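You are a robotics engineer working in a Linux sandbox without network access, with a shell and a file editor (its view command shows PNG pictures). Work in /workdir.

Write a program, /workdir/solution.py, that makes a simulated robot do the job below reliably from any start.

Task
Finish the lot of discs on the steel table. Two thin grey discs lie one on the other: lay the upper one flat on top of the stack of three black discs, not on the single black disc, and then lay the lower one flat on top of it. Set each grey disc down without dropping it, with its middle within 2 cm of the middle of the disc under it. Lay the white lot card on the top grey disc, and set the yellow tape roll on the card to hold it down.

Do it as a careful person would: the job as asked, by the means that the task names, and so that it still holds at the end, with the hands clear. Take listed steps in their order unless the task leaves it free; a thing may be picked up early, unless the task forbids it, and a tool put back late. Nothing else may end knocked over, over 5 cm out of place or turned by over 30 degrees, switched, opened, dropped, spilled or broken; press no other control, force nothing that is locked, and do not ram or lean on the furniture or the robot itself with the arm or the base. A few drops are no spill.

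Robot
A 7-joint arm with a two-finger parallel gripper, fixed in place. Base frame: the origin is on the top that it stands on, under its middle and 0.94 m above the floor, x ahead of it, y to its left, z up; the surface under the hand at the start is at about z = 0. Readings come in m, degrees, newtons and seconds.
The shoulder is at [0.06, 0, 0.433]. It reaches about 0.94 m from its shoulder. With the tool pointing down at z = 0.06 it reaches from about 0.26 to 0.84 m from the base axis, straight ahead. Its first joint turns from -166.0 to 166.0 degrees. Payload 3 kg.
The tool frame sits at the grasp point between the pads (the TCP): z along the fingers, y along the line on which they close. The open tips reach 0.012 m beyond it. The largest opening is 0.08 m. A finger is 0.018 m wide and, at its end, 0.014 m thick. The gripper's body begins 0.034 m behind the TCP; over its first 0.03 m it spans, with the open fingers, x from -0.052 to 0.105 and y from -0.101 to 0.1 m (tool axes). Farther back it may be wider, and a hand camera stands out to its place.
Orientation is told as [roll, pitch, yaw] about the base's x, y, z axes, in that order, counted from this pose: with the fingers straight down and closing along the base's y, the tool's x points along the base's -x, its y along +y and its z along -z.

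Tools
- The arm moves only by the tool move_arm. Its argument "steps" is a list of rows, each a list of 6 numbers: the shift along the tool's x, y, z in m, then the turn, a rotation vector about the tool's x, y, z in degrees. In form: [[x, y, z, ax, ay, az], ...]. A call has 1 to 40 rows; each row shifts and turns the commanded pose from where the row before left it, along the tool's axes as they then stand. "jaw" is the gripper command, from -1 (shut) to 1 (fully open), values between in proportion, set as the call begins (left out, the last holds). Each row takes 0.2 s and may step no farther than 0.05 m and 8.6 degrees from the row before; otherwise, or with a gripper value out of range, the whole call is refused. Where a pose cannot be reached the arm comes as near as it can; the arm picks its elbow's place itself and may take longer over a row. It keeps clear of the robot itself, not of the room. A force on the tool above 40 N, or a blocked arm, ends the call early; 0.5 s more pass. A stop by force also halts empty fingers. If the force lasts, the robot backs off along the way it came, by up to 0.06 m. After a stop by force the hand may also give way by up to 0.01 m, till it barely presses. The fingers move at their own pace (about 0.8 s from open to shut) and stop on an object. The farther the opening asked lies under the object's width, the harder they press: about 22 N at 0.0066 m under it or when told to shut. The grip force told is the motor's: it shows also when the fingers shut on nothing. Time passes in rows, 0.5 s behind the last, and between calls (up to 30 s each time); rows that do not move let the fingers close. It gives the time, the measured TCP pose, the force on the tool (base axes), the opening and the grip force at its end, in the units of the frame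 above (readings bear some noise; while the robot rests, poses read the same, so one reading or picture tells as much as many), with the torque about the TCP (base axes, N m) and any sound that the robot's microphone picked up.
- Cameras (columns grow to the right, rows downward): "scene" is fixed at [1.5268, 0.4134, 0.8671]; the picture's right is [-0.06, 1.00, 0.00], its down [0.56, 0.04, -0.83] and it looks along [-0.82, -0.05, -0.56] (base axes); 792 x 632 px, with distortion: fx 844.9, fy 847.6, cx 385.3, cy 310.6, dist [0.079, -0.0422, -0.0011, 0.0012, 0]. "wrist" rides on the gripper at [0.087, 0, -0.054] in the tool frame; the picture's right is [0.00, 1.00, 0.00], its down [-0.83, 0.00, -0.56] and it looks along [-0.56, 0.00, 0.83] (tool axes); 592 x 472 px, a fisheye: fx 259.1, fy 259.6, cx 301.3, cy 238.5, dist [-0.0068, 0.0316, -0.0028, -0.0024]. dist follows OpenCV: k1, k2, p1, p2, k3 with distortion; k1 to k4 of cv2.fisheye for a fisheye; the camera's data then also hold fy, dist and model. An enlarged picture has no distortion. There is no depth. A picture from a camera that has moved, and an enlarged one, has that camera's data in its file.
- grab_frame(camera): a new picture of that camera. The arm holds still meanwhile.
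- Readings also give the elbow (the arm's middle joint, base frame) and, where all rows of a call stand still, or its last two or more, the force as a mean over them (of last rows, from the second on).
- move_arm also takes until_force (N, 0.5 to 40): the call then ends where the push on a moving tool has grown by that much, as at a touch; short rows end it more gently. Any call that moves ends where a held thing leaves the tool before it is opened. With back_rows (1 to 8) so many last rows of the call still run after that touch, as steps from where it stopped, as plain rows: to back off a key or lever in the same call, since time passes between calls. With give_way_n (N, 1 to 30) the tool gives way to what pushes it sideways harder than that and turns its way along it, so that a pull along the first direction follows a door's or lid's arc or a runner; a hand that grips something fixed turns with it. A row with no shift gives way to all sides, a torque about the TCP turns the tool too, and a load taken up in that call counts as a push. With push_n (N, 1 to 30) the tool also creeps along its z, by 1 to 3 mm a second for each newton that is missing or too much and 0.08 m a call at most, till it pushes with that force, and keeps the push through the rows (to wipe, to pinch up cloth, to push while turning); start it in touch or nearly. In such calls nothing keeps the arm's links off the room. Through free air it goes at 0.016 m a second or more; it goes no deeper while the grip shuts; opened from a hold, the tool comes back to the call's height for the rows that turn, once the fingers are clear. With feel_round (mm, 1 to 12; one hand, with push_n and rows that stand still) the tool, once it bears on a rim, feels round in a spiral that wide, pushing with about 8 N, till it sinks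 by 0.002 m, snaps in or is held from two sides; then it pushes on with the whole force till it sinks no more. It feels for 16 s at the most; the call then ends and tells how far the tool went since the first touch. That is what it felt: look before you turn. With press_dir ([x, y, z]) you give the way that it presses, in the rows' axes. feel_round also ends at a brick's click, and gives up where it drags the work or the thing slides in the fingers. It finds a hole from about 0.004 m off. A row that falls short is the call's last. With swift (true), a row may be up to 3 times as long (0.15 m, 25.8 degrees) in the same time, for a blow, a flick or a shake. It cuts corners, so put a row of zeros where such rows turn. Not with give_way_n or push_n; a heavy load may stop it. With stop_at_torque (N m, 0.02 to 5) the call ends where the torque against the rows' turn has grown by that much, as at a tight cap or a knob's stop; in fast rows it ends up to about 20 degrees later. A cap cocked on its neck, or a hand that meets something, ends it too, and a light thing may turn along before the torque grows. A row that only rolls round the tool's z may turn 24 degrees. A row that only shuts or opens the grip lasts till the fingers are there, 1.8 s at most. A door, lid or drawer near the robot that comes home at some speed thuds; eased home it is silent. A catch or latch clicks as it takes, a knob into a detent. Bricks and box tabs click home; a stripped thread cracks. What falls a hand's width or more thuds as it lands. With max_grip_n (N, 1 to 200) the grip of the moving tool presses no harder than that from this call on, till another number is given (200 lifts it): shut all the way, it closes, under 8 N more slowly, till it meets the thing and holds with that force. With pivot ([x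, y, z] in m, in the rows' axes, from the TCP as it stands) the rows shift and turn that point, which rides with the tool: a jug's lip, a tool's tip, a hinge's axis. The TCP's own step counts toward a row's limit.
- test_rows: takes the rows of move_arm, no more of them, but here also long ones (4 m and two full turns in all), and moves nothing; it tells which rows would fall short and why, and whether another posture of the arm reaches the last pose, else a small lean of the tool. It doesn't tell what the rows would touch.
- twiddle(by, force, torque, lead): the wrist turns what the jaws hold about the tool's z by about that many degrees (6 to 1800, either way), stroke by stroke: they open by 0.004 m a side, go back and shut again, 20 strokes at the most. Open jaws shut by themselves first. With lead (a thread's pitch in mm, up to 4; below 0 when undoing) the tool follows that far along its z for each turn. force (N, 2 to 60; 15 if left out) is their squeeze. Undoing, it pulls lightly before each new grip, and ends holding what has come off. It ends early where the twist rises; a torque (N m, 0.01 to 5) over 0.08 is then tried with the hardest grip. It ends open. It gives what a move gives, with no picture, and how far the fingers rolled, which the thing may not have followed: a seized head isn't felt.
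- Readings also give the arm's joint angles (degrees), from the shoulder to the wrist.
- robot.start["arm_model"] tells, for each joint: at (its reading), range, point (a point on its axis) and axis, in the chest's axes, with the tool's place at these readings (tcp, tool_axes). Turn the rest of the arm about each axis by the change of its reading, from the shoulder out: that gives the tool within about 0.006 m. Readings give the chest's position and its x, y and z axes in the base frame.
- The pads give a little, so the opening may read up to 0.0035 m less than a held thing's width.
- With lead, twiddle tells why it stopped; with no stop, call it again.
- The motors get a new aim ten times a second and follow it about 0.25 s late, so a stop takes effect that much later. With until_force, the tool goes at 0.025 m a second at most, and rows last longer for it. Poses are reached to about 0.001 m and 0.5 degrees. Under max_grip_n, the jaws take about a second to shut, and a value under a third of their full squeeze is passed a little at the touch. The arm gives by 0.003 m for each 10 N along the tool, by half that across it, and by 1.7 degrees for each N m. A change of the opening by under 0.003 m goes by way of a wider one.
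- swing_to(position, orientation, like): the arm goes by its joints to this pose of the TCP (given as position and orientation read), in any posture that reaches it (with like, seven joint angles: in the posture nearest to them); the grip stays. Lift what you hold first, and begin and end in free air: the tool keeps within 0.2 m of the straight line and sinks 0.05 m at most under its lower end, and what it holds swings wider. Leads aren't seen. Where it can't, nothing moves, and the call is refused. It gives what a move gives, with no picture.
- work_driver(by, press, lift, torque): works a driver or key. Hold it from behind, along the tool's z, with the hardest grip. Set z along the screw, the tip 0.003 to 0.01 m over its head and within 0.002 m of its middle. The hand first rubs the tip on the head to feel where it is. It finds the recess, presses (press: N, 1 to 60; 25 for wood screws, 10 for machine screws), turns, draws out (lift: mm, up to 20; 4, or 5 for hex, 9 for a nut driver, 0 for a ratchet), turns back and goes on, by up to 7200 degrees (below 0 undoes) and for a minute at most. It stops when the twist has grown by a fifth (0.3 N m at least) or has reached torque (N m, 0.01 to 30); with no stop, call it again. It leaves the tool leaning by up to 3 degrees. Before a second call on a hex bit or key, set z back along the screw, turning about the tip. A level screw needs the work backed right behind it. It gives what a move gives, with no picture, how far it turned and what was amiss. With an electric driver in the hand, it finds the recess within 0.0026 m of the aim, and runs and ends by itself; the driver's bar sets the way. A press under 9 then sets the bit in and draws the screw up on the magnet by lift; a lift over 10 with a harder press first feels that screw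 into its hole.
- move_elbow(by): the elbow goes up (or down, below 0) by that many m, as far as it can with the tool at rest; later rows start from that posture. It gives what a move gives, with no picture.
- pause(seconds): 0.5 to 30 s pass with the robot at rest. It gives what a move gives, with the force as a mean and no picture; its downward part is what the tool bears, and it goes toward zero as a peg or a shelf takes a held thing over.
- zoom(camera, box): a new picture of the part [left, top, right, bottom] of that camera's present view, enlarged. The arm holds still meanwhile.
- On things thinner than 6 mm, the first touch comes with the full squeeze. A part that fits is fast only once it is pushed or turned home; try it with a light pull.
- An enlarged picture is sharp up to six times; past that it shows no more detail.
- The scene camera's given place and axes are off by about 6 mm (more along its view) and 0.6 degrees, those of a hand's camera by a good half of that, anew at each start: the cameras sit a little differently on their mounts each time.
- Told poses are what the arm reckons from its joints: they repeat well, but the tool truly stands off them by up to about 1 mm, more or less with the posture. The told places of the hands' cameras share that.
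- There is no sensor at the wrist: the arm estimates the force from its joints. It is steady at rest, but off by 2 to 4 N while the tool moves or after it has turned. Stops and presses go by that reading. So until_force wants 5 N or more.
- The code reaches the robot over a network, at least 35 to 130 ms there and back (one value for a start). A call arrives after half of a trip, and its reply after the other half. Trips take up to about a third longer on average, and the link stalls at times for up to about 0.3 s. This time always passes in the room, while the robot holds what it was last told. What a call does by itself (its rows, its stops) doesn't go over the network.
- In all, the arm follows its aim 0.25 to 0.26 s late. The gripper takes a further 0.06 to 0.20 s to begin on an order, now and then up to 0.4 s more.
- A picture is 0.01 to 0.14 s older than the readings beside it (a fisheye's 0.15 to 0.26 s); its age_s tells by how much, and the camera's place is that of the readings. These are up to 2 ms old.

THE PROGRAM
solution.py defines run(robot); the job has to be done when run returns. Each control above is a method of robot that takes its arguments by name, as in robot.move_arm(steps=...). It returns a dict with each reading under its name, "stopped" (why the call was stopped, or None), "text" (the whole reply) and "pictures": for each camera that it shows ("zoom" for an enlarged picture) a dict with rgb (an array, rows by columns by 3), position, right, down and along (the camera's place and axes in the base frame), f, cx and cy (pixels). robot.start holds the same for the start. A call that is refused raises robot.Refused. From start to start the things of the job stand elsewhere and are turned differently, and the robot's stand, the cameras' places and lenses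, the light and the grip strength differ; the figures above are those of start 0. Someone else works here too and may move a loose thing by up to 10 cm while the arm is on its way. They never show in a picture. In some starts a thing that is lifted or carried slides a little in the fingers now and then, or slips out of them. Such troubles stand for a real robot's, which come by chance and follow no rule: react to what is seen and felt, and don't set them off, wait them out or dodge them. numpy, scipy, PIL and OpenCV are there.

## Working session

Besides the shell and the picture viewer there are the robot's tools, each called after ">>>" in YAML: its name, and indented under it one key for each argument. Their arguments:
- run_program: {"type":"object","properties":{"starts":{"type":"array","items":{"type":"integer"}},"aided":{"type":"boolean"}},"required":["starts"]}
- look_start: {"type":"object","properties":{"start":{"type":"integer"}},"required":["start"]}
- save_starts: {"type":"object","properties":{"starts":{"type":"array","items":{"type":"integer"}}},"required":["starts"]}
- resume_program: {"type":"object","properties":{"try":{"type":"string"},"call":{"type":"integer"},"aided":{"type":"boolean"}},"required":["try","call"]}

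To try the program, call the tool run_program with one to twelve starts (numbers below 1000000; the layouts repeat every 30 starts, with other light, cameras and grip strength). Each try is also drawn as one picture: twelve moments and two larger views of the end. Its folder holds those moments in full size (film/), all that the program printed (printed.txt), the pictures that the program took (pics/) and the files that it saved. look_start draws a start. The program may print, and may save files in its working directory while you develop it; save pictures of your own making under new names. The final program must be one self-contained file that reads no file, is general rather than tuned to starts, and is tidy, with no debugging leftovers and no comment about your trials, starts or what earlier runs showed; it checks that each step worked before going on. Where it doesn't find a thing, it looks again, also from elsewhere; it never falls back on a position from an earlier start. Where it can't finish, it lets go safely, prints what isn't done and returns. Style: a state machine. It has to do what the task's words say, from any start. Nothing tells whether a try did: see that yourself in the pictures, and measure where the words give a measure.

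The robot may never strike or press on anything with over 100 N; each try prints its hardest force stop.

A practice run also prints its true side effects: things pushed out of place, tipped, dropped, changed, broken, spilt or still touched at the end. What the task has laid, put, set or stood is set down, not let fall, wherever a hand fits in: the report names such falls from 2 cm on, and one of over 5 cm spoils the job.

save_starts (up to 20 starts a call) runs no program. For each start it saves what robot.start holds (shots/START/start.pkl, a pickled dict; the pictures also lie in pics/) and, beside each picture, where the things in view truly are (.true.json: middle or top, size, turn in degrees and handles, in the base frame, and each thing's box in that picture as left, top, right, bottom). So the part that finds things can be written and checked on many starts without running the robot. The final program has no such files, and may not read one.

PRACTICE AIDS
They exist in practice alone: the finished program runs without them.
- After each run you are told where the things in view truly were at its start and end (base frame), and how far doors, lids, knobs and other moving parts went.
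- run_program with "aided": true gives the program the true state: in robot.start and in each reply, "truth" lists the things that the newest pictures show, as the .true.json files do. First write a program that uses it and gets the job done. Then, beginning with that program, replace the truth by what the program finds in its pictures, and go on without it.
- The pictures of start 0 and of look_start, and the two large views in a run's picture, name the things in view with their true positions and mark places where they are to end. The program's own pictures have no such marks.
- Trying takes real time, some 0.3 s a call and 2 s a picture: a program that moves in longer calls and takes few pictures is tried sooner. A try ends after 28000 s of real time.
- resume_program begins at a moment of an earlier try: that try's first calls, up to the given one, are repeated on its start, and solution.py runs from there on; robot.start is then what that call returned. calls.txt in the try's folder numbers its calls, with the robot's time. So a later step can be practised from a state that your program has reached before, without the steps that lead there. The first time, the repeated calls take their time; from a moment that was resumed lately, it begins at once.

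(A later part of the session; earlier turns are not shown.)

```bash
cd /workdir && cat src/c_arm.py src/d_plan.py
```

```text
# ------------------------------------------------------------------------------------- robot

class Setback(Exception):
    """A step did not work; the hand is freed and the thing is taken up anew."""


class Impasse(Exception):
    """The job cannot go on."""


def azimuth(place):
    return bearing(place - SHOULDER)


def twist(tool):
    return tool.yaw - azimuth(tool.place)


def unwound(tool):
    """The same tool pose with its yaw counted as suits the range of the last joint."""
    middle = azimuth(tool.place) + TWIST_MIDDLE
    return replace(tool, yaw=middle + wrap(tool.yaw - middle))


def stretch(tool):
    """How far the arm must stretch from shoulder to wrist for this tool pose."""
    along = tool.tool_axes[:, 2]
    wrist = tool.place - HAND_LENGTH * along - SHOULDER
    ahead = wrist @ along
    return np.hypot(ahead, np.linalg.norm(wrist - ahead * along) - WRIST_OFFSET)


def in_reach(tool):
    return (abs(twist(tool) - TWIST_MIDDLE) <= TWIST_PLAY and apart(tool.place, SHOULDER) >= LEAST_RADIUS
            and stretch(tool) <= MOST_STRETCH)


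def elbow_up_joints(tool):
    """Rough joint angles for this tool pose with the elbow straight above the line to the hand."""
    wrist = tool.backed(HAND_LENGTH).place
    radius = apart(wrist, SHOULDER)
    shoulder = np.interp(radius, (0.3, 0.55, 0.78), (-10, 25, 70))
    elbow = np.interp(radius, (0.3, 0.55, 0.78), (155, 115, 35))
    return [float(q) for q in (azimuth(wrist), shoulder, 0, elbow, 0, 180 - shoulder - elbow, -twist(tool))]


class Arm:
    """Moves the tool by poses in the base frame, keeping track of the commanded pose (aim)."""

    def __init__(self, robot):
        self.robot = robot
        self.reading = robot.start
        self.aim = Pose(np.zeros(3))
        self.aim = unwound(self.tool)

    @property
    def tool(self):
        axes = Rotation.from_euler("xyz", self.reading["orientation"], degrees=True).as_matrix()
        return Pose.of(self.reading["position"], axes, self.aim.yaw)

    @property
    def opening(self):
        return self.reading["opening"]

    def rest(self):
        self.reading = self.robot.pause(seconds=0.5)

    def _follow(self, poses, pace, **options):
        """Goes straight from pose to pose; tells whether it did so without being stopped."""
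        steps = [self.aim]
        for pose in poses:
            steps += path(steps[-1], pose, pace)
        for first in range(0, len(steps) - 1, 40):
            part = steps[first:first + 41]
            rows = [[*map(float, a.tool_axes.T @ (b.place - a.place)),
                     *map(float, turn_vector(a.tool_axes.T @ b.tool_axes))] for a, b in zip(part, part[1:])]
            self.reading = self.robot.move_arm(steps=rows, **options)
            self.aim = part[-1]
            if self.reading["stopped"]:
                self.aim = self.tool
                return False
        return True

    def _check_arrival(self):
        if np.linalg.norm(self.tool.place - self.aim.place) > 0.015:
            self.rest()
        if np.linalg.norm(self.tool.place - self.aim.place) > 0.015:
            self.aim = self.tool
            raise Setback("the arm fell short of its aim")

    def move(self, *poses, pace=0.03):
        if not self._follow(poses, pace):
            raise Setback(f"the arm was stopped ({self.reading['stopped']})")
        self._check_arrival()

    def feel(self, pose, force, pace):
        """Moves toward the pose until it meets something; tells whether it did."""
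        return not self._follow([pose], pace, until_force=force)

    def lower(self, tool, way, force, beyond):
        """Goes along way, by touch, to this pose or a little beyond; gives how far short it stayed."""
        def short():
            return (tool.place - self.tool.place) @ way

        self.feel(tool.shifted(-0.005 * way), force, pace=0.003)
        for _ in range(3):
            before = short()
            met = self.feel(tool.shifted(beyond * way), force, pace=0.001)
            if not met or short() < 0.0015 or before - short() < 0.001:
                break
        return short()

    def rise(self):
        if self.aim.place[2] < TRAVEL_HEIGHT - 0.005:
            self.move(self.aim.at(TRAVEL_HEIGHT))

    def travel(self, tool):
        """Takes the empty hand up and over to a pose in free air, in the elbow-up posture."""
        self.rise()
        orientation = Rotation.from_matrix(tool.axes).as_euler("xyz", degrees=True)
        try:
            self.reading = self.robot.swing_to(position=tool.place.tolist(), orientation=orientation.tolist(),
                                               like=elbow_up_joints(tool))
        except self.robot.Refused:
            self.move(tool)
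            return
        self.aim = tool
        self._check_arrival()

    def sweep(self, to_azimuth):
        """Goes round the base at the present radius and height without turning the hand."""
        radius, start = apart(self.aim.place, SHOULDER), self.aim
        self.move(*(replace(start, place=at_height(SHOULDER + radius * heading(angle), start.place[2]))
                    for angle in np.linspace(azimuth(start.place), to_azimuth, 9)[1:]))

    def open_to(self, opening):
        jaw = float(np.clip(2 * opening / WIDE_OPEN - 1, -1, 1))
        self.reading = self.robot.move_arm(steps=[[0.0] * 6], jaw=jaw)


class Cameras:
    """Takes pictures and applies what is known of how each camera sits on its mount."""

    def __init__(self, robot, arm):
        self.robot, self.arm = robot, arm
        self.wrist_mount = np.zeros(6)
        self.scene_mount = np.zeros(6)

    def scene(self):
        return View(self.robot.grab_frame(camera="scene")["pictures"]["scene"], self.scene_mount)

    def wrist(self):
        self.arm.rest()
        view = View(self.robot.grab_frame(camera="wrist")["pictures"]["wrist"], self.wrist_mount)
        view.hide_hand(self.arm.tool, self.arm.opening)
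        return view


# ------------------------------------------------------------------------------------ things

@dataclass(frozen=True)
class Grip:
    """A way to take hold of a thing."""
    tool: Pose
    opening: float      # of the fingers as they go in
    width: float        # what the opening reads while they hold it
    cost: float = 0.0


class Thing:
    """A thing to be laid on the pile. Its pose is the latest known one, or None."""
    height: float
    radius: float
    thin: bool          # to grip it, the fingertips go down to what it lies on
    weight: float
    headroom: float     # how high it is carried over the pile
    tolerance: float    # how far from its aim it may come to lie

    def __init__(self, name, pose=None):
        self.name, self.pose = name, pose

    def search(self, view, place, half, pile):
        """Its pose, if the view shows it within half of the place, on the table or on the pile."""
        for on_pile in (False, True):
            seen = self.spot(view, at_height(place, on_pile * pile.place[2] + self.height), half)
            if seen and (apart(seen.pose.place, pile.place) < DISC_RADIUS) == on_pile:
                return seen.pose
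        return None

    def spot(self, view, middle, half):
        raise NotImplementedError

    def measure(self, view, pose):
        """Its exact pose, if the view shows it very near this one."""
        raise NotImplementedError

    def grips(self):
        """The ways to hold it where it lies, the awkward ones with a cost."""
        raise NotImplementedError


class Disc(Thing):
    height, radius, thin = GREY_THICK, DISC_RADIUS, True
    weight, headroom, tolerance = 19.0, 0.03, 0.011

    def search(self, view, place, half, pile):
        poses = [seen.pose for seen in find_discs(view, at_height(place, 0.04), half)
                 if apart(seen.pose.place, self.pose.place) < 0.3
                 and not (apart(seen.pose.place, pile.place) < 0.1 and seen.pose.place[2] < pile.place[2] + 0.007)]
        best = min(poses, key=lambda p: apart(p.place, self.pose.place) - 5 * p.place[2], default=None)
        return best and (self.measure(view, best) or best)

    def measure(self, view, pose):
        seen = measure_disc(view, pose, may_tilt=True)
        if seen and seen.pose.tilt < 2.5:
            seen = measure_disc(view, replace(seen.pose, lean=np.zeros(3)))
        return seen and seen.pose

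    def grips(self):
        for hole, side in product(np.arange(0.0, 360.0, 60.0), (-90, 90)):
            place = self.pose.carry(HOLE_PITCH / 2 * heading(hole) + (TIP - self.height) * UP)
            yield Grip(Pose(place, self.pose.yaw + hole + side, self.pose.lean), HOLE_PITCH - FINGER_THICK, 0.0463)


class Card(Thing):
    height, radius, thin = CARD_THICK, np.hypot(CARD_LENGTH, CARD_WIDTH) / 2, True
    weight, headroom, tolerance = 0.0, 0.018, 0.03

    def spot(self, view, middle, half):
        return find_card(view, middle, half)

    def measure(self, view, pose):
        seen = measure_card(view, pose)
        return seen and seen.pose

    def grips(self):
        for along, flip in product(np.linspace(-0.04, 0.04, 9), (0, 180)):
            place = self.pose.carry(np.array([along, 0.0, TIP - self.height]))
            yield Grip(Pose(place, self.pose.yaw + flip), WIDE_OPEN, 0.0748, 0.5 * abs(along))

    def presses(self):
        """The ways to rest the shut fingertips on the card; leaning outward they reach farther."""
        spots = box_corners((-0.052, -0.03, 0, 0.03, 0.052), (-0.026, 0, 0.026), (0,))
        outward = azimuth(self.pose.place)
        for tilt, veer, turned in product((0, 12, 22, 30, 36), (0, -25, 25), (180, 90, 0, -90)):
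            if tilt > 20 and turned != 180:
                continue
            tool = Pose(np.zeros(3), outward + veer + turned, tilt * heading(outward + veer - 90))
            tips = SHUT_TIPS @ tool.tool_axes.T
            lowest = tips[tips[:, 2] < tips[:, 2].min() + 0.0005].mean(axis=0)
            for spot in spots:
                cost = 0.0005 * tilt + 0.0002 * abs(veer) + 0.6 * np.linalg.norm(spot)
                yield Grip(replace(tool, place=self.pose.carry(spot) - lowest), 0.0, 0.0, cost)


class Roll(Thing):
    height, radius, thin = ROLL_HEIGHT, ROLL_RADIUS, False
    weight, headroom, tolerance = 0.0, 0.018, 0.012

    def spot(self, view, middle, half):
        return find_roll(view, middle, half)

    def measure(self, view, pose):
        seen = find_roll(view, pose.place, 0.01)
        return seen and seen.pose

    def grips(self):
        """Round the outside or, where that leaves too little room, by the wall with a finger in the bore."""
        wall = ROLL_RADIUS - ROLL_WALL / 2
        for yaw, tilt in product(np.arange(0.0, 360.0, 15.0), (0, -10, 10, -17, 17, -24, 24)):
            tool, cost = Pose(self.pose.place, yaw, tilt * heading(yaw + 90)), 0.002 * abs(tilt)
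            for depth in (0.016, 0.007):
                yield Grip(tool.shifted(-depth * UP), WIDE_OPEN, 0.0665, cost + 2 * (0.016 - depth))
            for side in (-90, 90):
                by_wall = tool.shifted(wall * heading(yaw + side)).backed(-0.005)
                yield Grip(by_wall, 2 * wall - FINGER_THICK, 0.016, cost + 0.06)


# ---------------------------------------------------------------------------------- planning

def box_grid(*spans):
    """Points that fill a box, about a centimetre apart."""
    return box_corners(*(np.linspace(low, high, int((high - low) / 0.012) + 2) for low, high in spans))


HAND = np.vstack([box_grid((-0.033, 0.033), (-0.102, 0.102), (-0.10, -0.034)),
                  box_grid((-0.052, 0.105), (-0.022, 0.022), (-0.08, -0.034))])
FINGER = np.vstack([box_grid((-0.009, 0.009), (0, FINGER_THICK), (-0.005, TIP)),
                    box_grid((-0.011, 0.011), (0, 2 * FINGER_THICK), (-0.034, -0.008))])
SHUT_TIPS = box_corners((-0.009, 0.009), (-FINGER_THICK, FINGER_THICK), (TIP,))
LEAST_GAP = 0.004


def stand_gap(points):
    """The level distance of points from the plate that the arm stands on."""
    return apart(points, np.clip(points, STAND_LOW, STAND_HIGH))


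def cylinder_gap(points, top, radius):
    beside, above = apart(points, top) - radius, points[:, 2] - top[2]
    return np.where((beside > 0) & (above > 0), np.hypot(beside, above), np.maximum(beside, above)).min()


class Table:
    """The pile (the top face of its highest disc), the place the grey discs came from, and the roll.

    Chooses poses that the arm can reach with the hand clear of these, and as far as can be over
    the part of the table that they span, which is known to be free of anything tall.
    """

    def __init__(self, pile, source, roll):
        self.pile, self.source, self.roll = pile, source, roll

    @property
    def middle(self):
        return at_height(self.pile.place + self.source, 0.0) / 2

    def overhang(self, points, thing, margin):
        """How far points lie outside the span of the things, the discs counted with this radius."""
        ring = margin * heading(np.arange(0.0, 360.0, 30.0))
        corners = np.vstack([self.pile.place + ring, self.source + ring, thing.pose.place])
        sides = ConvexHull(corners[:, :2]).equations
        return max(0.0, (points[:, :2] @ sides[:, :2].T + sides[:, 2]).max())

    def obstacles(self, thing):
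        found = [(self.pile.place, DISC_RADIUS + 0.004)]
        if self.roll.pose and thing is not self.roll:
            found.append((self.roll.pose.place, ROLL_RADIUS + 0.002))
        return found

    def gap(self, grip, thing):
        """The least gap round the hand in this grip."""
        finger = FINGER + [0, grip.opening / 2, 0]
        whole = grip.tool.place + np.vstack([HAND, finger, finger * [1, -1, 1]]) @ grip.tool.tool_axes.T
        body = whole[:len(HAND)]
        gaps = [body[:, 2].min(), stand_gap(body).min() - STAND_BERTH]
        for top, radius in self.obstacles(thing):
            works_on_it = apart(grip.tool.place, top) < radius and grip.tool.place[2] > top[2]
            gaps.append(cylinder_gap(body if works_on_it or isinstance(thing, Disc) else whole, top, radius))
        return min(gaps)

    def strain(self, grip, thing):
        """A cost for the lack of reach and room in this grip; infinite if it cannot be used."""
        gap = self.gap(grip, thing) if in_reach(grip.tool) else 0.0
        if gap < LEAST_GAP:
            return np.inf
        return 2 * max(0.0, 0.025 - gap) + 2 * max(0.0, stretch(grip.tool) - 0.69)

    def usable(self, grips, thing):
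        """Those of the grips that can be used, with their full costs, the best first."""
        kept = []
        for grip in grips:
            tool = unwound(grip.tool)
            cost = grip.cost + self.strain(replace(grip, tool=tool), thing)
            if np.isfinite(cost):
                cost += 0.5 * self.overhang(tool.place + HAND @ tool.tool_axes.T, thing, DISC_RADIUS)
                kept.append(replace(grip, tool=tool, cost=cost + 0.00003 * abs(twist(tool) - TWIST_MIDDLE)))
        return sorted(kept, key=lambda grip: grip.cost)

    def goal(self, thing, grip, base):
        """The best pose in which to lay the thing, held in this grip, on the place base, or None."""
        inward = -heading(azimuth(base))
        options = []
        for back, turned in product(np.linspace(0.0, 0.6 * thing.tolerance, 3), np.arange(-90.0, 181.0, 15.0)):
            yaw = thing.pose.yaw + azimuth(base) + turned - grip.tool.yaw
            pose = Pose(base + back * inward + thing.height * UP, yaw)
            cost = self.strain(replace(grip, tool=carried(grip.tool, thing.pose, pose)), thing)
            options.append((cost + 3 * back + 0.0001 * abs(turned - twist(grip.tool)), pose))
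        cost, pose = min(options, key=lambda option: option[0])
        return pose if np.isfinite(cost) else None

    def grip(self, thing, base):
        """The best grip with which the thing can also be laid on the place base, or None."""
        return next((grip for grip in self.usable(thing.grips(), thing)[:30] if self.goal(thing, grip, base)), None)

    def drag(self, card):
        """A press on the card and a shift that bring it to where it can be pinched, or None."""
        shifts = []
        for length, angle in product(np.arange(0.03, 0.2, 0.02), np.arange(0.0, 360.0, 15.0)):
            shift = length * heading(angle)
            moved = Card(card.name, card.pose.shifted(shift))
            if (apart(moved.pose.place, SHOULDER) < 0.76 and self.overhang(moved.pose.place[None], card, 0.08) == 0
                    and self.slides_freely(card, shift)):
                shifts += [(0.3 * length + grip.cost, shift) for grip in self.usable(moved.grips(), moved)[:1]]
        pairs = product(shifts, self.usable(card.presses(), card))
        for (_, shift), press in sorted(pairs, key=lambda pair: pair[0][0] + pair[1].cost)[:1500]:
            way = path(press.tool, press.tool.shifted(shift), 0.015)
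            if all(np.isfinite(self.strain(replace(press, tool=tool), card)) for tool in reversed(way)):
                return press, shift
        return None

    def slides_freely(self, card, shift):
        outline = card.pose.carry(CARD_POINTS)
        swept = np.vstack([outline + part * shift for part in np.linspace(0, 1, 8)])
        return all(apart(swept, top).min() - radius >= min(0.012, apart(outline, top).min() - radius - 0.001)
                   for top, radius in self.obstacles(card))

    def card_place(self):
        """The middle of the pile's top, or as near to it as the roll can be stood."""
        beyond = max(0.0, apart(self.pile.place, SHOULDER) - 0.775)
        return self.pile.place - beyond * heading(azimuth(self.pile.place))

    def spare_place(self, card):
        """A place on the table that the grey discs have left free, well away from the card."""
        places = at_height(self.source + 0.3 * (self.middle - self.source), 0.0) + HOLES
        return max(places, key=lambda place: min(apart(place, card.pose.place), 0.3) + min(stand_gap(place), 0.22)
                   - 0.1 * apart(place, places[0]))

    def lookout(self, place):
        """A tool pose from which the wrist camera looks at the place from the middle of the table."""
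        yaw = bearing(place - self.middle)
        spot = place - 0.08 * heading(yaw)
        outward, radius = azimuth(spot), np.clip(apart(spot, SHOULDER), 0.38, 0.74)
        turned = TWIST_MIDDLE + np.clip(wrap(yaw - outward - TWIST_MIDDLE), -135, 135)
        return Pose(at_height(SHOULDER + radius * heading(outward), TRAVEL_HEIGHT), outward + turned)

    def way_up(self, thing):
        """The poses by which the thing rises to where it clears the pile, sliding out from under the stand."""
        level = replace(thing.pose, lean=np.zeros(3))
        height = max(self.pile.place[2] + thing.height, level.place[2]) + thing.headroom
        under = thing.radius + 0.015 - stand_gap(level.place)
        if under <= 0:
            return [level.at(height)]
        low = level.at(STAND_LOW[2] - 0.008)
        out = low.shifted(under * heading(bearing(level.place - np.clip(level.place, STAND_LOW, STAND_HIGH))))
        return [low, out, out.at(height)]
```

```bash
cd /workdir && cat src/e_job.py src/z_dev.py
```

```text
# --------------------------------------------------------------------------------------- job

class State(Enum):
    SURVEY = auto()
    CALIBRATE = auto()
    FIND = auto()
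    PLAN = auto()
    DRAG = auto()
    TAKE = auto()
    CARRY = auto()
    SET_DOWN = auto()
    CHECK = auto()
    RECOVER = auto()
    GIVE_UP = auto()
    LEAVE = auto()
    DONE = auto()


@dataclass
class Errand:
    """A thing to be laid on the pile or, if aside, on a spare place of the table."""
    thing: Thing
    aside: bool = False
    tries: int = 0


MOST_TRIES = 10
MOST_SETBACKS = 25
HOVER = 0.05          # the last look is taken this far above the grip
TOUCH = 6.0           # the force that tells of a touch


class Job:
    """The state machine: each state is the method of its name and gives the next state."""

    def __init__(self, robot):
        self.robot = robot
        self.arm = Arm(robot)
        self.cameras = Cameras(robot, self.arm)
        self.greys = [Disc("the upper grey disc"), Disc("the lower grey disc")]
        self.card, self.roll = Card("the lot card"), Roll("the tape roll")
        self.errands = [Errand(thing) for thing in (*self.greys, self.card, self.roll)]
        self.overviews = self.take_overviews()
        self.table = None
        self.calibrated = False
        self.grip = None      # the grip that is planned or in use
        self.shift = None     # how the card is to be dragged
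        self.lifted = None    # where the held thing came up to, clear of everything
        self.goal = None      # where it is to lie
        self.setbacks = 0

    def run(self):
        state = State.SURVEY
        while state is not State.DONE:
            try:
                state = getattr(self, state.name.lower())()
            except (Setback, self.robot.Refused) as trouble:
                print(f"{state.name}: {trouble}")
                self.setbacks += 1
                ending = state in (State.GIVE_UP, State.LEAVE)
                state = State.DONE if ending else State.RECOVER if self.setbacks < MOST_SETBACKS else State.GIVE_UP
            except Impasse as trouble:
                print(f"{state.name}: {trouble}")
                state = State.GIVE_UP
        left = [errand.thing.name for errand in self.errands if not errand.aside]
        print("Not laid on the stack: " + ", ".join(left) if left else "The lot is finished.")

    @property
    def thing(self):
        return self.errands[0].thing

    @property
    def base(self):
        """The place on which the present thing is to be laid."""
        if self.errands[0].aside:
            return self.table.spare_place(self.card)
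        if self.thing is self.roll:
            return self.card.pose.place
        return self.table.card_place() if self.thing is self.card else self.table.pile.place

    # Finding the lot.

    def take_overviews(self):
        """The scene camera's first view, then both cameras' views with the hand high up in other places."""
        yield View(self.robot.start["pictures"]["scene"])
        first = azimuth(self.arm.aim.place)
        self.arm.move(self.arm.aim.at(0.55))
        for angle in first + np.array([0, 40, -40, -80]):
            self.arm.travel(Pose(at_height(SHOULDER + 0.42 * heading(angle), 0.55), angle))
            yield self.cameras.scene()
            yield self.cameras.wrist()

    def survey(self):
        """Tells the stack by its height, and the upper grey disc by its colour."""
        middle, half = np.array([0.5, 0.0, 0.0]), 0.8
        for view in self.overviews:
            discs = sorted(find_discs(view, middle + 0.035 * UP, half), key=lambda seen: -seen.pose.place[2])
            greys = [seen.pose for seen in discs[1:] if redness(seen) < redness(discs[0]) - 0.04]
            if greys:
                for disc in self.greys:
                    disc.pose = greys[0]
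                self.table = Table(discs[0].pose.at(STACK_HEIGHT), greys[0].place, self.roll)
                for thing in (self.card, self.roll):
                    thing.pose = thing.search(view, middle, half, self.table.pile)
                self.arm.sweep(azimuth(self.table.middle))
                return State.CALIBRATE
        raise Impasse("the stack and the grey discs are not to be seen")

    def calibrate(self):
        """Measures the stack, and with it how the wrist camera sits, from three sides and two heights."""
        stack, sightings = self.table.pile.place, []
        for turned in (-60, 60, 180):
            outward = azimuth(stack)
            spot = SHOULDER + min(apart(stack, SHOULDER) - 0.03, 0.75) * heading(outward)
            high = Pose(at_height(spot, TRAVEL_HEIGHT), outward + turned)
            self.arm.travel(high)
            for tool in (high, high.at(STACK_HEIGHT + 0.065)):
                if tool is not high:
                    self.arm.move(tool)
                tops = [seen for seen in find_discs(self.cameras.wrist(), stack, 0.2)
                        if abs(seen.pose.place[2] - STACK_HEIGHT) < 0.018]
                if not tops:
                    break
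                sightings.append(tops[0])
                stack = at_height(tops[0].pose.place, STACK_HEIGHT)
        if len(sightings) < 4:
            raise Setback("the stack is not where it seemed to be")
        mount, pile, miss = fit_mount(sightings, STACK_HEIGHT)
        if miss > 0.8:
            raise Setback("the views of the stack do not agree")
        self.cameras.wrist_mount, self.table.pile, self.calibrated = mount, pile, True
        return State.FIND

    def places_to_look(self):
        """Where the thing was last seen; where the scene camera shows it; then all round the table."""
        thing, table = self.thing, self.table
        if thing.pose:
            yield thing.pose.place
        self.arm.travel(table.lookout(table.source))
        hint = thing.search(self.cameras.scene(), table.middle, 0.6, table.pile)
        if hint:
            yield hint.place
        yield from table.middle + 0.25 * heading(bearing(table.pile.place - table.source) + np.arange(0, 360, 60))

    def find(self):
        errand, thing = self.errands[0], self.thing
        errand.tries += 1
        if errand.tries > MOST_TRIES:
            raise Impasse(f"too many tries with {thing.name}")
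        for place in self.places_to_look():
            self.arm.travel(self.table.lookout(place))
            view = self.cameras.wrist()
            pose = thing.search(view, place, 0.25, self.table.pile)
            if pose:
                thing.pose = pose
                self.note_roll(view)
                return State.PLAN
        raise Impasse(f"{thing.name} is not to be seen")

    def note_roll(self, view):
        """Keeps the place of the roll up to date while it is only something to stay clear of."""
        if self.thing is not self.roll:
            self.roll.pose = self.roll.search(view, self.thing.pose.place, 0.3, self.table.pile) or self.roll.pose

    # Taking a thing up.

    def plan(self):
        thing = self.thing
        self.grip = self.table.grip(thing, self.base)
        if self.grip:
            return State.TAKE
        if thing is self.card:
            drag = self.table.drag(thing)
            if drag:
                self.grip, self.shift = drag
                return State.DRAG
            if self.roll.pose and apart(self.roll.pose.place, thing.pose.place) < 0.25:
                self.errands.insert(0, Errand(self.roll, aside=True))
                return State.FIND
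        raise Impasse(f"{thing.name} is out of reach")

    def approach(self):
        """Brings the hand over the grip, and corrects the grip by a last look at the thing."""
        thing, hover = self.thing, self.grip.tool.backed(HOVER)
        above = hover.at(TRAVEL_HEIGHT)
        self.arm.travel(above.shifted(0.04 * heading(bearing(self.table.middle - above.place))))
        self.arm.open_to(self.grip.opening)
        self.arm.move(above, hover, pace=0.02)
        view = self.cameras.wrist()
        pose = thing.measure(view, thing.pose)
        if pose is None:
            raise Setback(f"{thing.name} is no longer where it was seen")
        self.grip = replace(self.grip, tool=carried(self.grip.tool, thing.pose, pose))
        thing.pose = pose
        self.note_roll(view)
        if self.table.gap(self.grip, thing) < LEAST_GAP / 2:
            raise Setback(f"there is no room for the hand at {thing.name}")
        self.arm.move(self.grip.tool.backed(HOVER - 0.008), pace=0.01)

    def drag(self):
        """Draws the card over the table with the shut fingertips."""
        self.approach()
        self.arm.move(self.grip.tool.shifted(0.03 * UP), pace=0.01)
        if abs(self.arm.lower(self.grip.tool, -UP, TOUCH, beyond=0.005)) > 0.004:
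            raise Setback("the fingertips did not come to rest on the card")
        pressed = self.arm.tool.shifted(-0.0012 * UP)
        self.arm.move(pressed, pressed.shifted(self.shift), pace=0.005)
        self.arm.move(self.arm.aim.shifted(0.03 * UP), pace=0.01)
        self.card.pose = self.card.pose.shifted(self.shift)
        return State.FIND

    def take(self):
        self.approach()
        thing, tool = self.thing, self.grip.tool
        short = self.arm.lower(tool, tool.tool_axes[:, 2], TOUCH, beyond=0.005 if thing.thin else 0.0)
        if short > 0.004:
            raise Setback(f"the fingers met something above {thing.name}")
        if short < -0.0025:
            self.arm.move(tool, pace=0.002)
        self.arm.open_to(0.0)
        if not self.holds():
            raise Setback(f"the fingers did not get hold of {thing.name}")
        return State.CARRY

    def holds(self):
        return self.grip is not None and self.grip.width > 0 and abs(self.arm.opening - self.grip.width) < 0.004

    def held_pose(self):
        return carried(self.thing.pose, self.grip.tool, self.arm.tool)

    def bring(self, start, *poses, pace):
        """Takes the held thing from start through the poses."""
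        steps = [start]
        for pose in poses:
            steps += path(steps[-1], pose, pace)
        self.arm.move(*(carried(self.grip.tool, self.thing.pose, pose) for pose in steps[1:]))
        if not self.holds():
            raise Setback(f"{self.thing.name} has left the fingers")

    # Laying it down.

    def carry(self):
        thing = self.thing
        way = self.table.way_up(thing)
        self.lifted = way[-1]
        self.bring(thing.pose, *way, pace=0.007)
        self.goal = self.table.goal(thing, self.grip, self.base)
        if self.goal is None:
            raise Setback(f"{thing.name} cannot be laid in this grip")
        self.bring(self.lifted, self.goal.at(self.lifted.place[2]), pace=0.015)
        return State.SET_DOWN

    def lower_held(self, pose):
        """Lowers the held thing toward the pose till its weight is borne; gives how far short it stayed."""
        weight = self.thing.weight
        return self.arm.lower(carried(self.grip.tool, self.thing.pose, pose), -UP, max(TOUCH, weight),
                              beyond=0.005 + 0.0006 * weight)

    def release(self):
        self.arm.open_to(self.grip.opening)
        self.arm.move(self.arm.aim.backed(0.025), pace=0.005)
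        self.grip = None

    def set_down(self):
        if self.lower_held(self.goal) > 0.02 or not self.holds():
            raise Setback(f"{self.thing.name} did not come down where it should")
        self.thing.pose = self.goal
        self.release()
        return State.CHECK

    def check(self):
        """Looks at the thing as it lies; it is taken up again unless it lies flat and in its place."""
        thing, base = self.thing, self.base
        self.arm.move(self.arm.aim.shifted(0.06 * UP))
        view = self.cameras.wrist()
        pose = thing.measure(view, self.goal) or thing.search(view, base, 0.2, self.table.pile)
        if pose is None:
            raise Setback(f"{thing.name} does not show where it was laid")
        thing.pose = pose
        if self.errands[0].aside:
            self.errands.pop(0)
            return State.FIND
        if thing is self.roll:
            base = self.check_card(view)
        if pose.tilt or abs(pose.place[2] - self.goal.place[2]) > 0.005 or apart(pose.place, base) > thing.tolerance:
            raise Setback(f"{thing.name} does not lie in its place")
        if thing in self.greys:
            self.table.pile = pose.at(self.goal.place[2])
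        self.errands.pop(0)
        return State.FIND if self.errands else State.LEAVE

    def check_card(self, view):
        """Where the card lies under the roll."""
        ring = ROLL_RADIUS * heading(np.arange(0.0, 360.0, 15.0))
        view.hide(self.roll.pose.place + np.vstack([ring, ring - ROLL_HEIGHT * UP]))
        pose = self.card.measure(view, self.card.pose)
        if pose is None:
            raise Setback("the card does not show under the roll")
        self.card.pose = pose
        return pose.place

    # When things go wrong, and at the end.

    def let_go(self):
        """Sets down whatever is held where it can lie flat, and lifts the hand away."""
        if self.holds():
            held, thing = self.held_pose(), self.thing
            from_pile = apart(held.place, self.table.pile.place)
            if 0.05 < from_pile < DISC_RADIUS + thing.radius and self.lifted:
                self.bring(held, held.at(self.lifted.place[2]), self.lifted, pace=0.01)
                held = self.lifted
            self.lower_held(held.at(thing.height))
        if self.grip:
            if self.lifted:
                self.thing.pose = self.held_pose()
            self.release()
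        self.lifted = None
        self.arm.rise()

    def recover(self):
        self.let_go()
        return State.FIND if self.calibrated else State.SURVEY

    def give_up(self):
        self.let_go()
        return State.DONE

    def leave(self):
        self.arm.travel(self.table.lookout(self.table.middle).at(TRAVEL_HEIGHT + 0.1))
        return State.DONE


def run(robot):
    Job(robot).run()


# dev logging
import time as _time, functools as _ft
_log = open('log.txt', 'w')
def _P(*x): print(*x, file=_log, flush=True)
def _fmt(p): return 'None' if p is None else f'{np.round(p.place*1000,1).tolist()} y{p.yaw:.1f} t{p.tilt:.1f}'
class _Spy:
    def __init__(s, r): s.r = r; s.start = r.start; s.Refused = r.Refused; s.n = 0; s.truth = r.start.get('truth'); s.seen={}
    def __getattr__(s, name):
        def call(**k):
            s.n += 1
            try: l = getattr(s.r, name)(**k)
            except s.r.Refused as e:
                _P('   REFUSED', name, e); raise
            if name == 'grab_frame':
                s.truth = l.get('truth')
                _P(f'   {s.n} pic {k["camera"]}', [(t['name'][:6], t['centre'], t['yaw'], t['tilt']) for t in s.truth or [] if t['name'] in ('thin grey disc','index card','tape roll') or (t['name']=='black disc' and t['centre'][2]>0.04)])
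            elif name != 'pause':
                _P(f'   {s.n} {name} n{len(k.get("steps",[]))}', {a: round(b,2) for a, b in k.items() if a in ('jaw','until_force')}, 't', l['t'], l['position'], l['orientation'], 'F', l['contact_force'], 'op', l['opening'], 'g', l['grasp_force'], 'q3', l['joint angles'][2], 'q4', l['joint angles'][3], (l['stopped'] or '')[:200].replace('the force on the tool changed by as much as was asked','touch'), [x for x in l['text'].split('\n') if 'sound' in x or 'heard' in x] or '')
            return l
        return call
def _wrap_state(name):
    f = getattr(Job, name)
    def g(self):
        th = self.errands[0].thing if self.errands else None
        _P(name.upper(), th and th.name, _fmt(th and th.pose)); t0 = _time.process_time()
        try: r = f(self)
        except Exception as e:
            _P('  !!', type(e).__name__, e); raise
        _P('  ->', r.name, 'thing', _fmt(th and th.pose), 'grip', _fmt(self.grip and self.grip.tool), f'cpu {_time.process_time()-t0:.1f}')
        return r
    setattr(Job, name, g)
for _s in State:
    if _s is not State.DONE: _wrap_state(_s.name.lower())
_fm = fit_mount
def fit_mount(s, h):
    _P('  sightings', [(_fmt(x.pose), len(x.holes)) for x in s]); r = _fm(s, h); _P('  mount', np.round(r[0][:3]*1000,2), np.round(r[0][3:],2), _fmt(r[1]), 'miss', round(r[2],3)); return r
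def run(robot):
    Job(_Spy(robot)).run()
```

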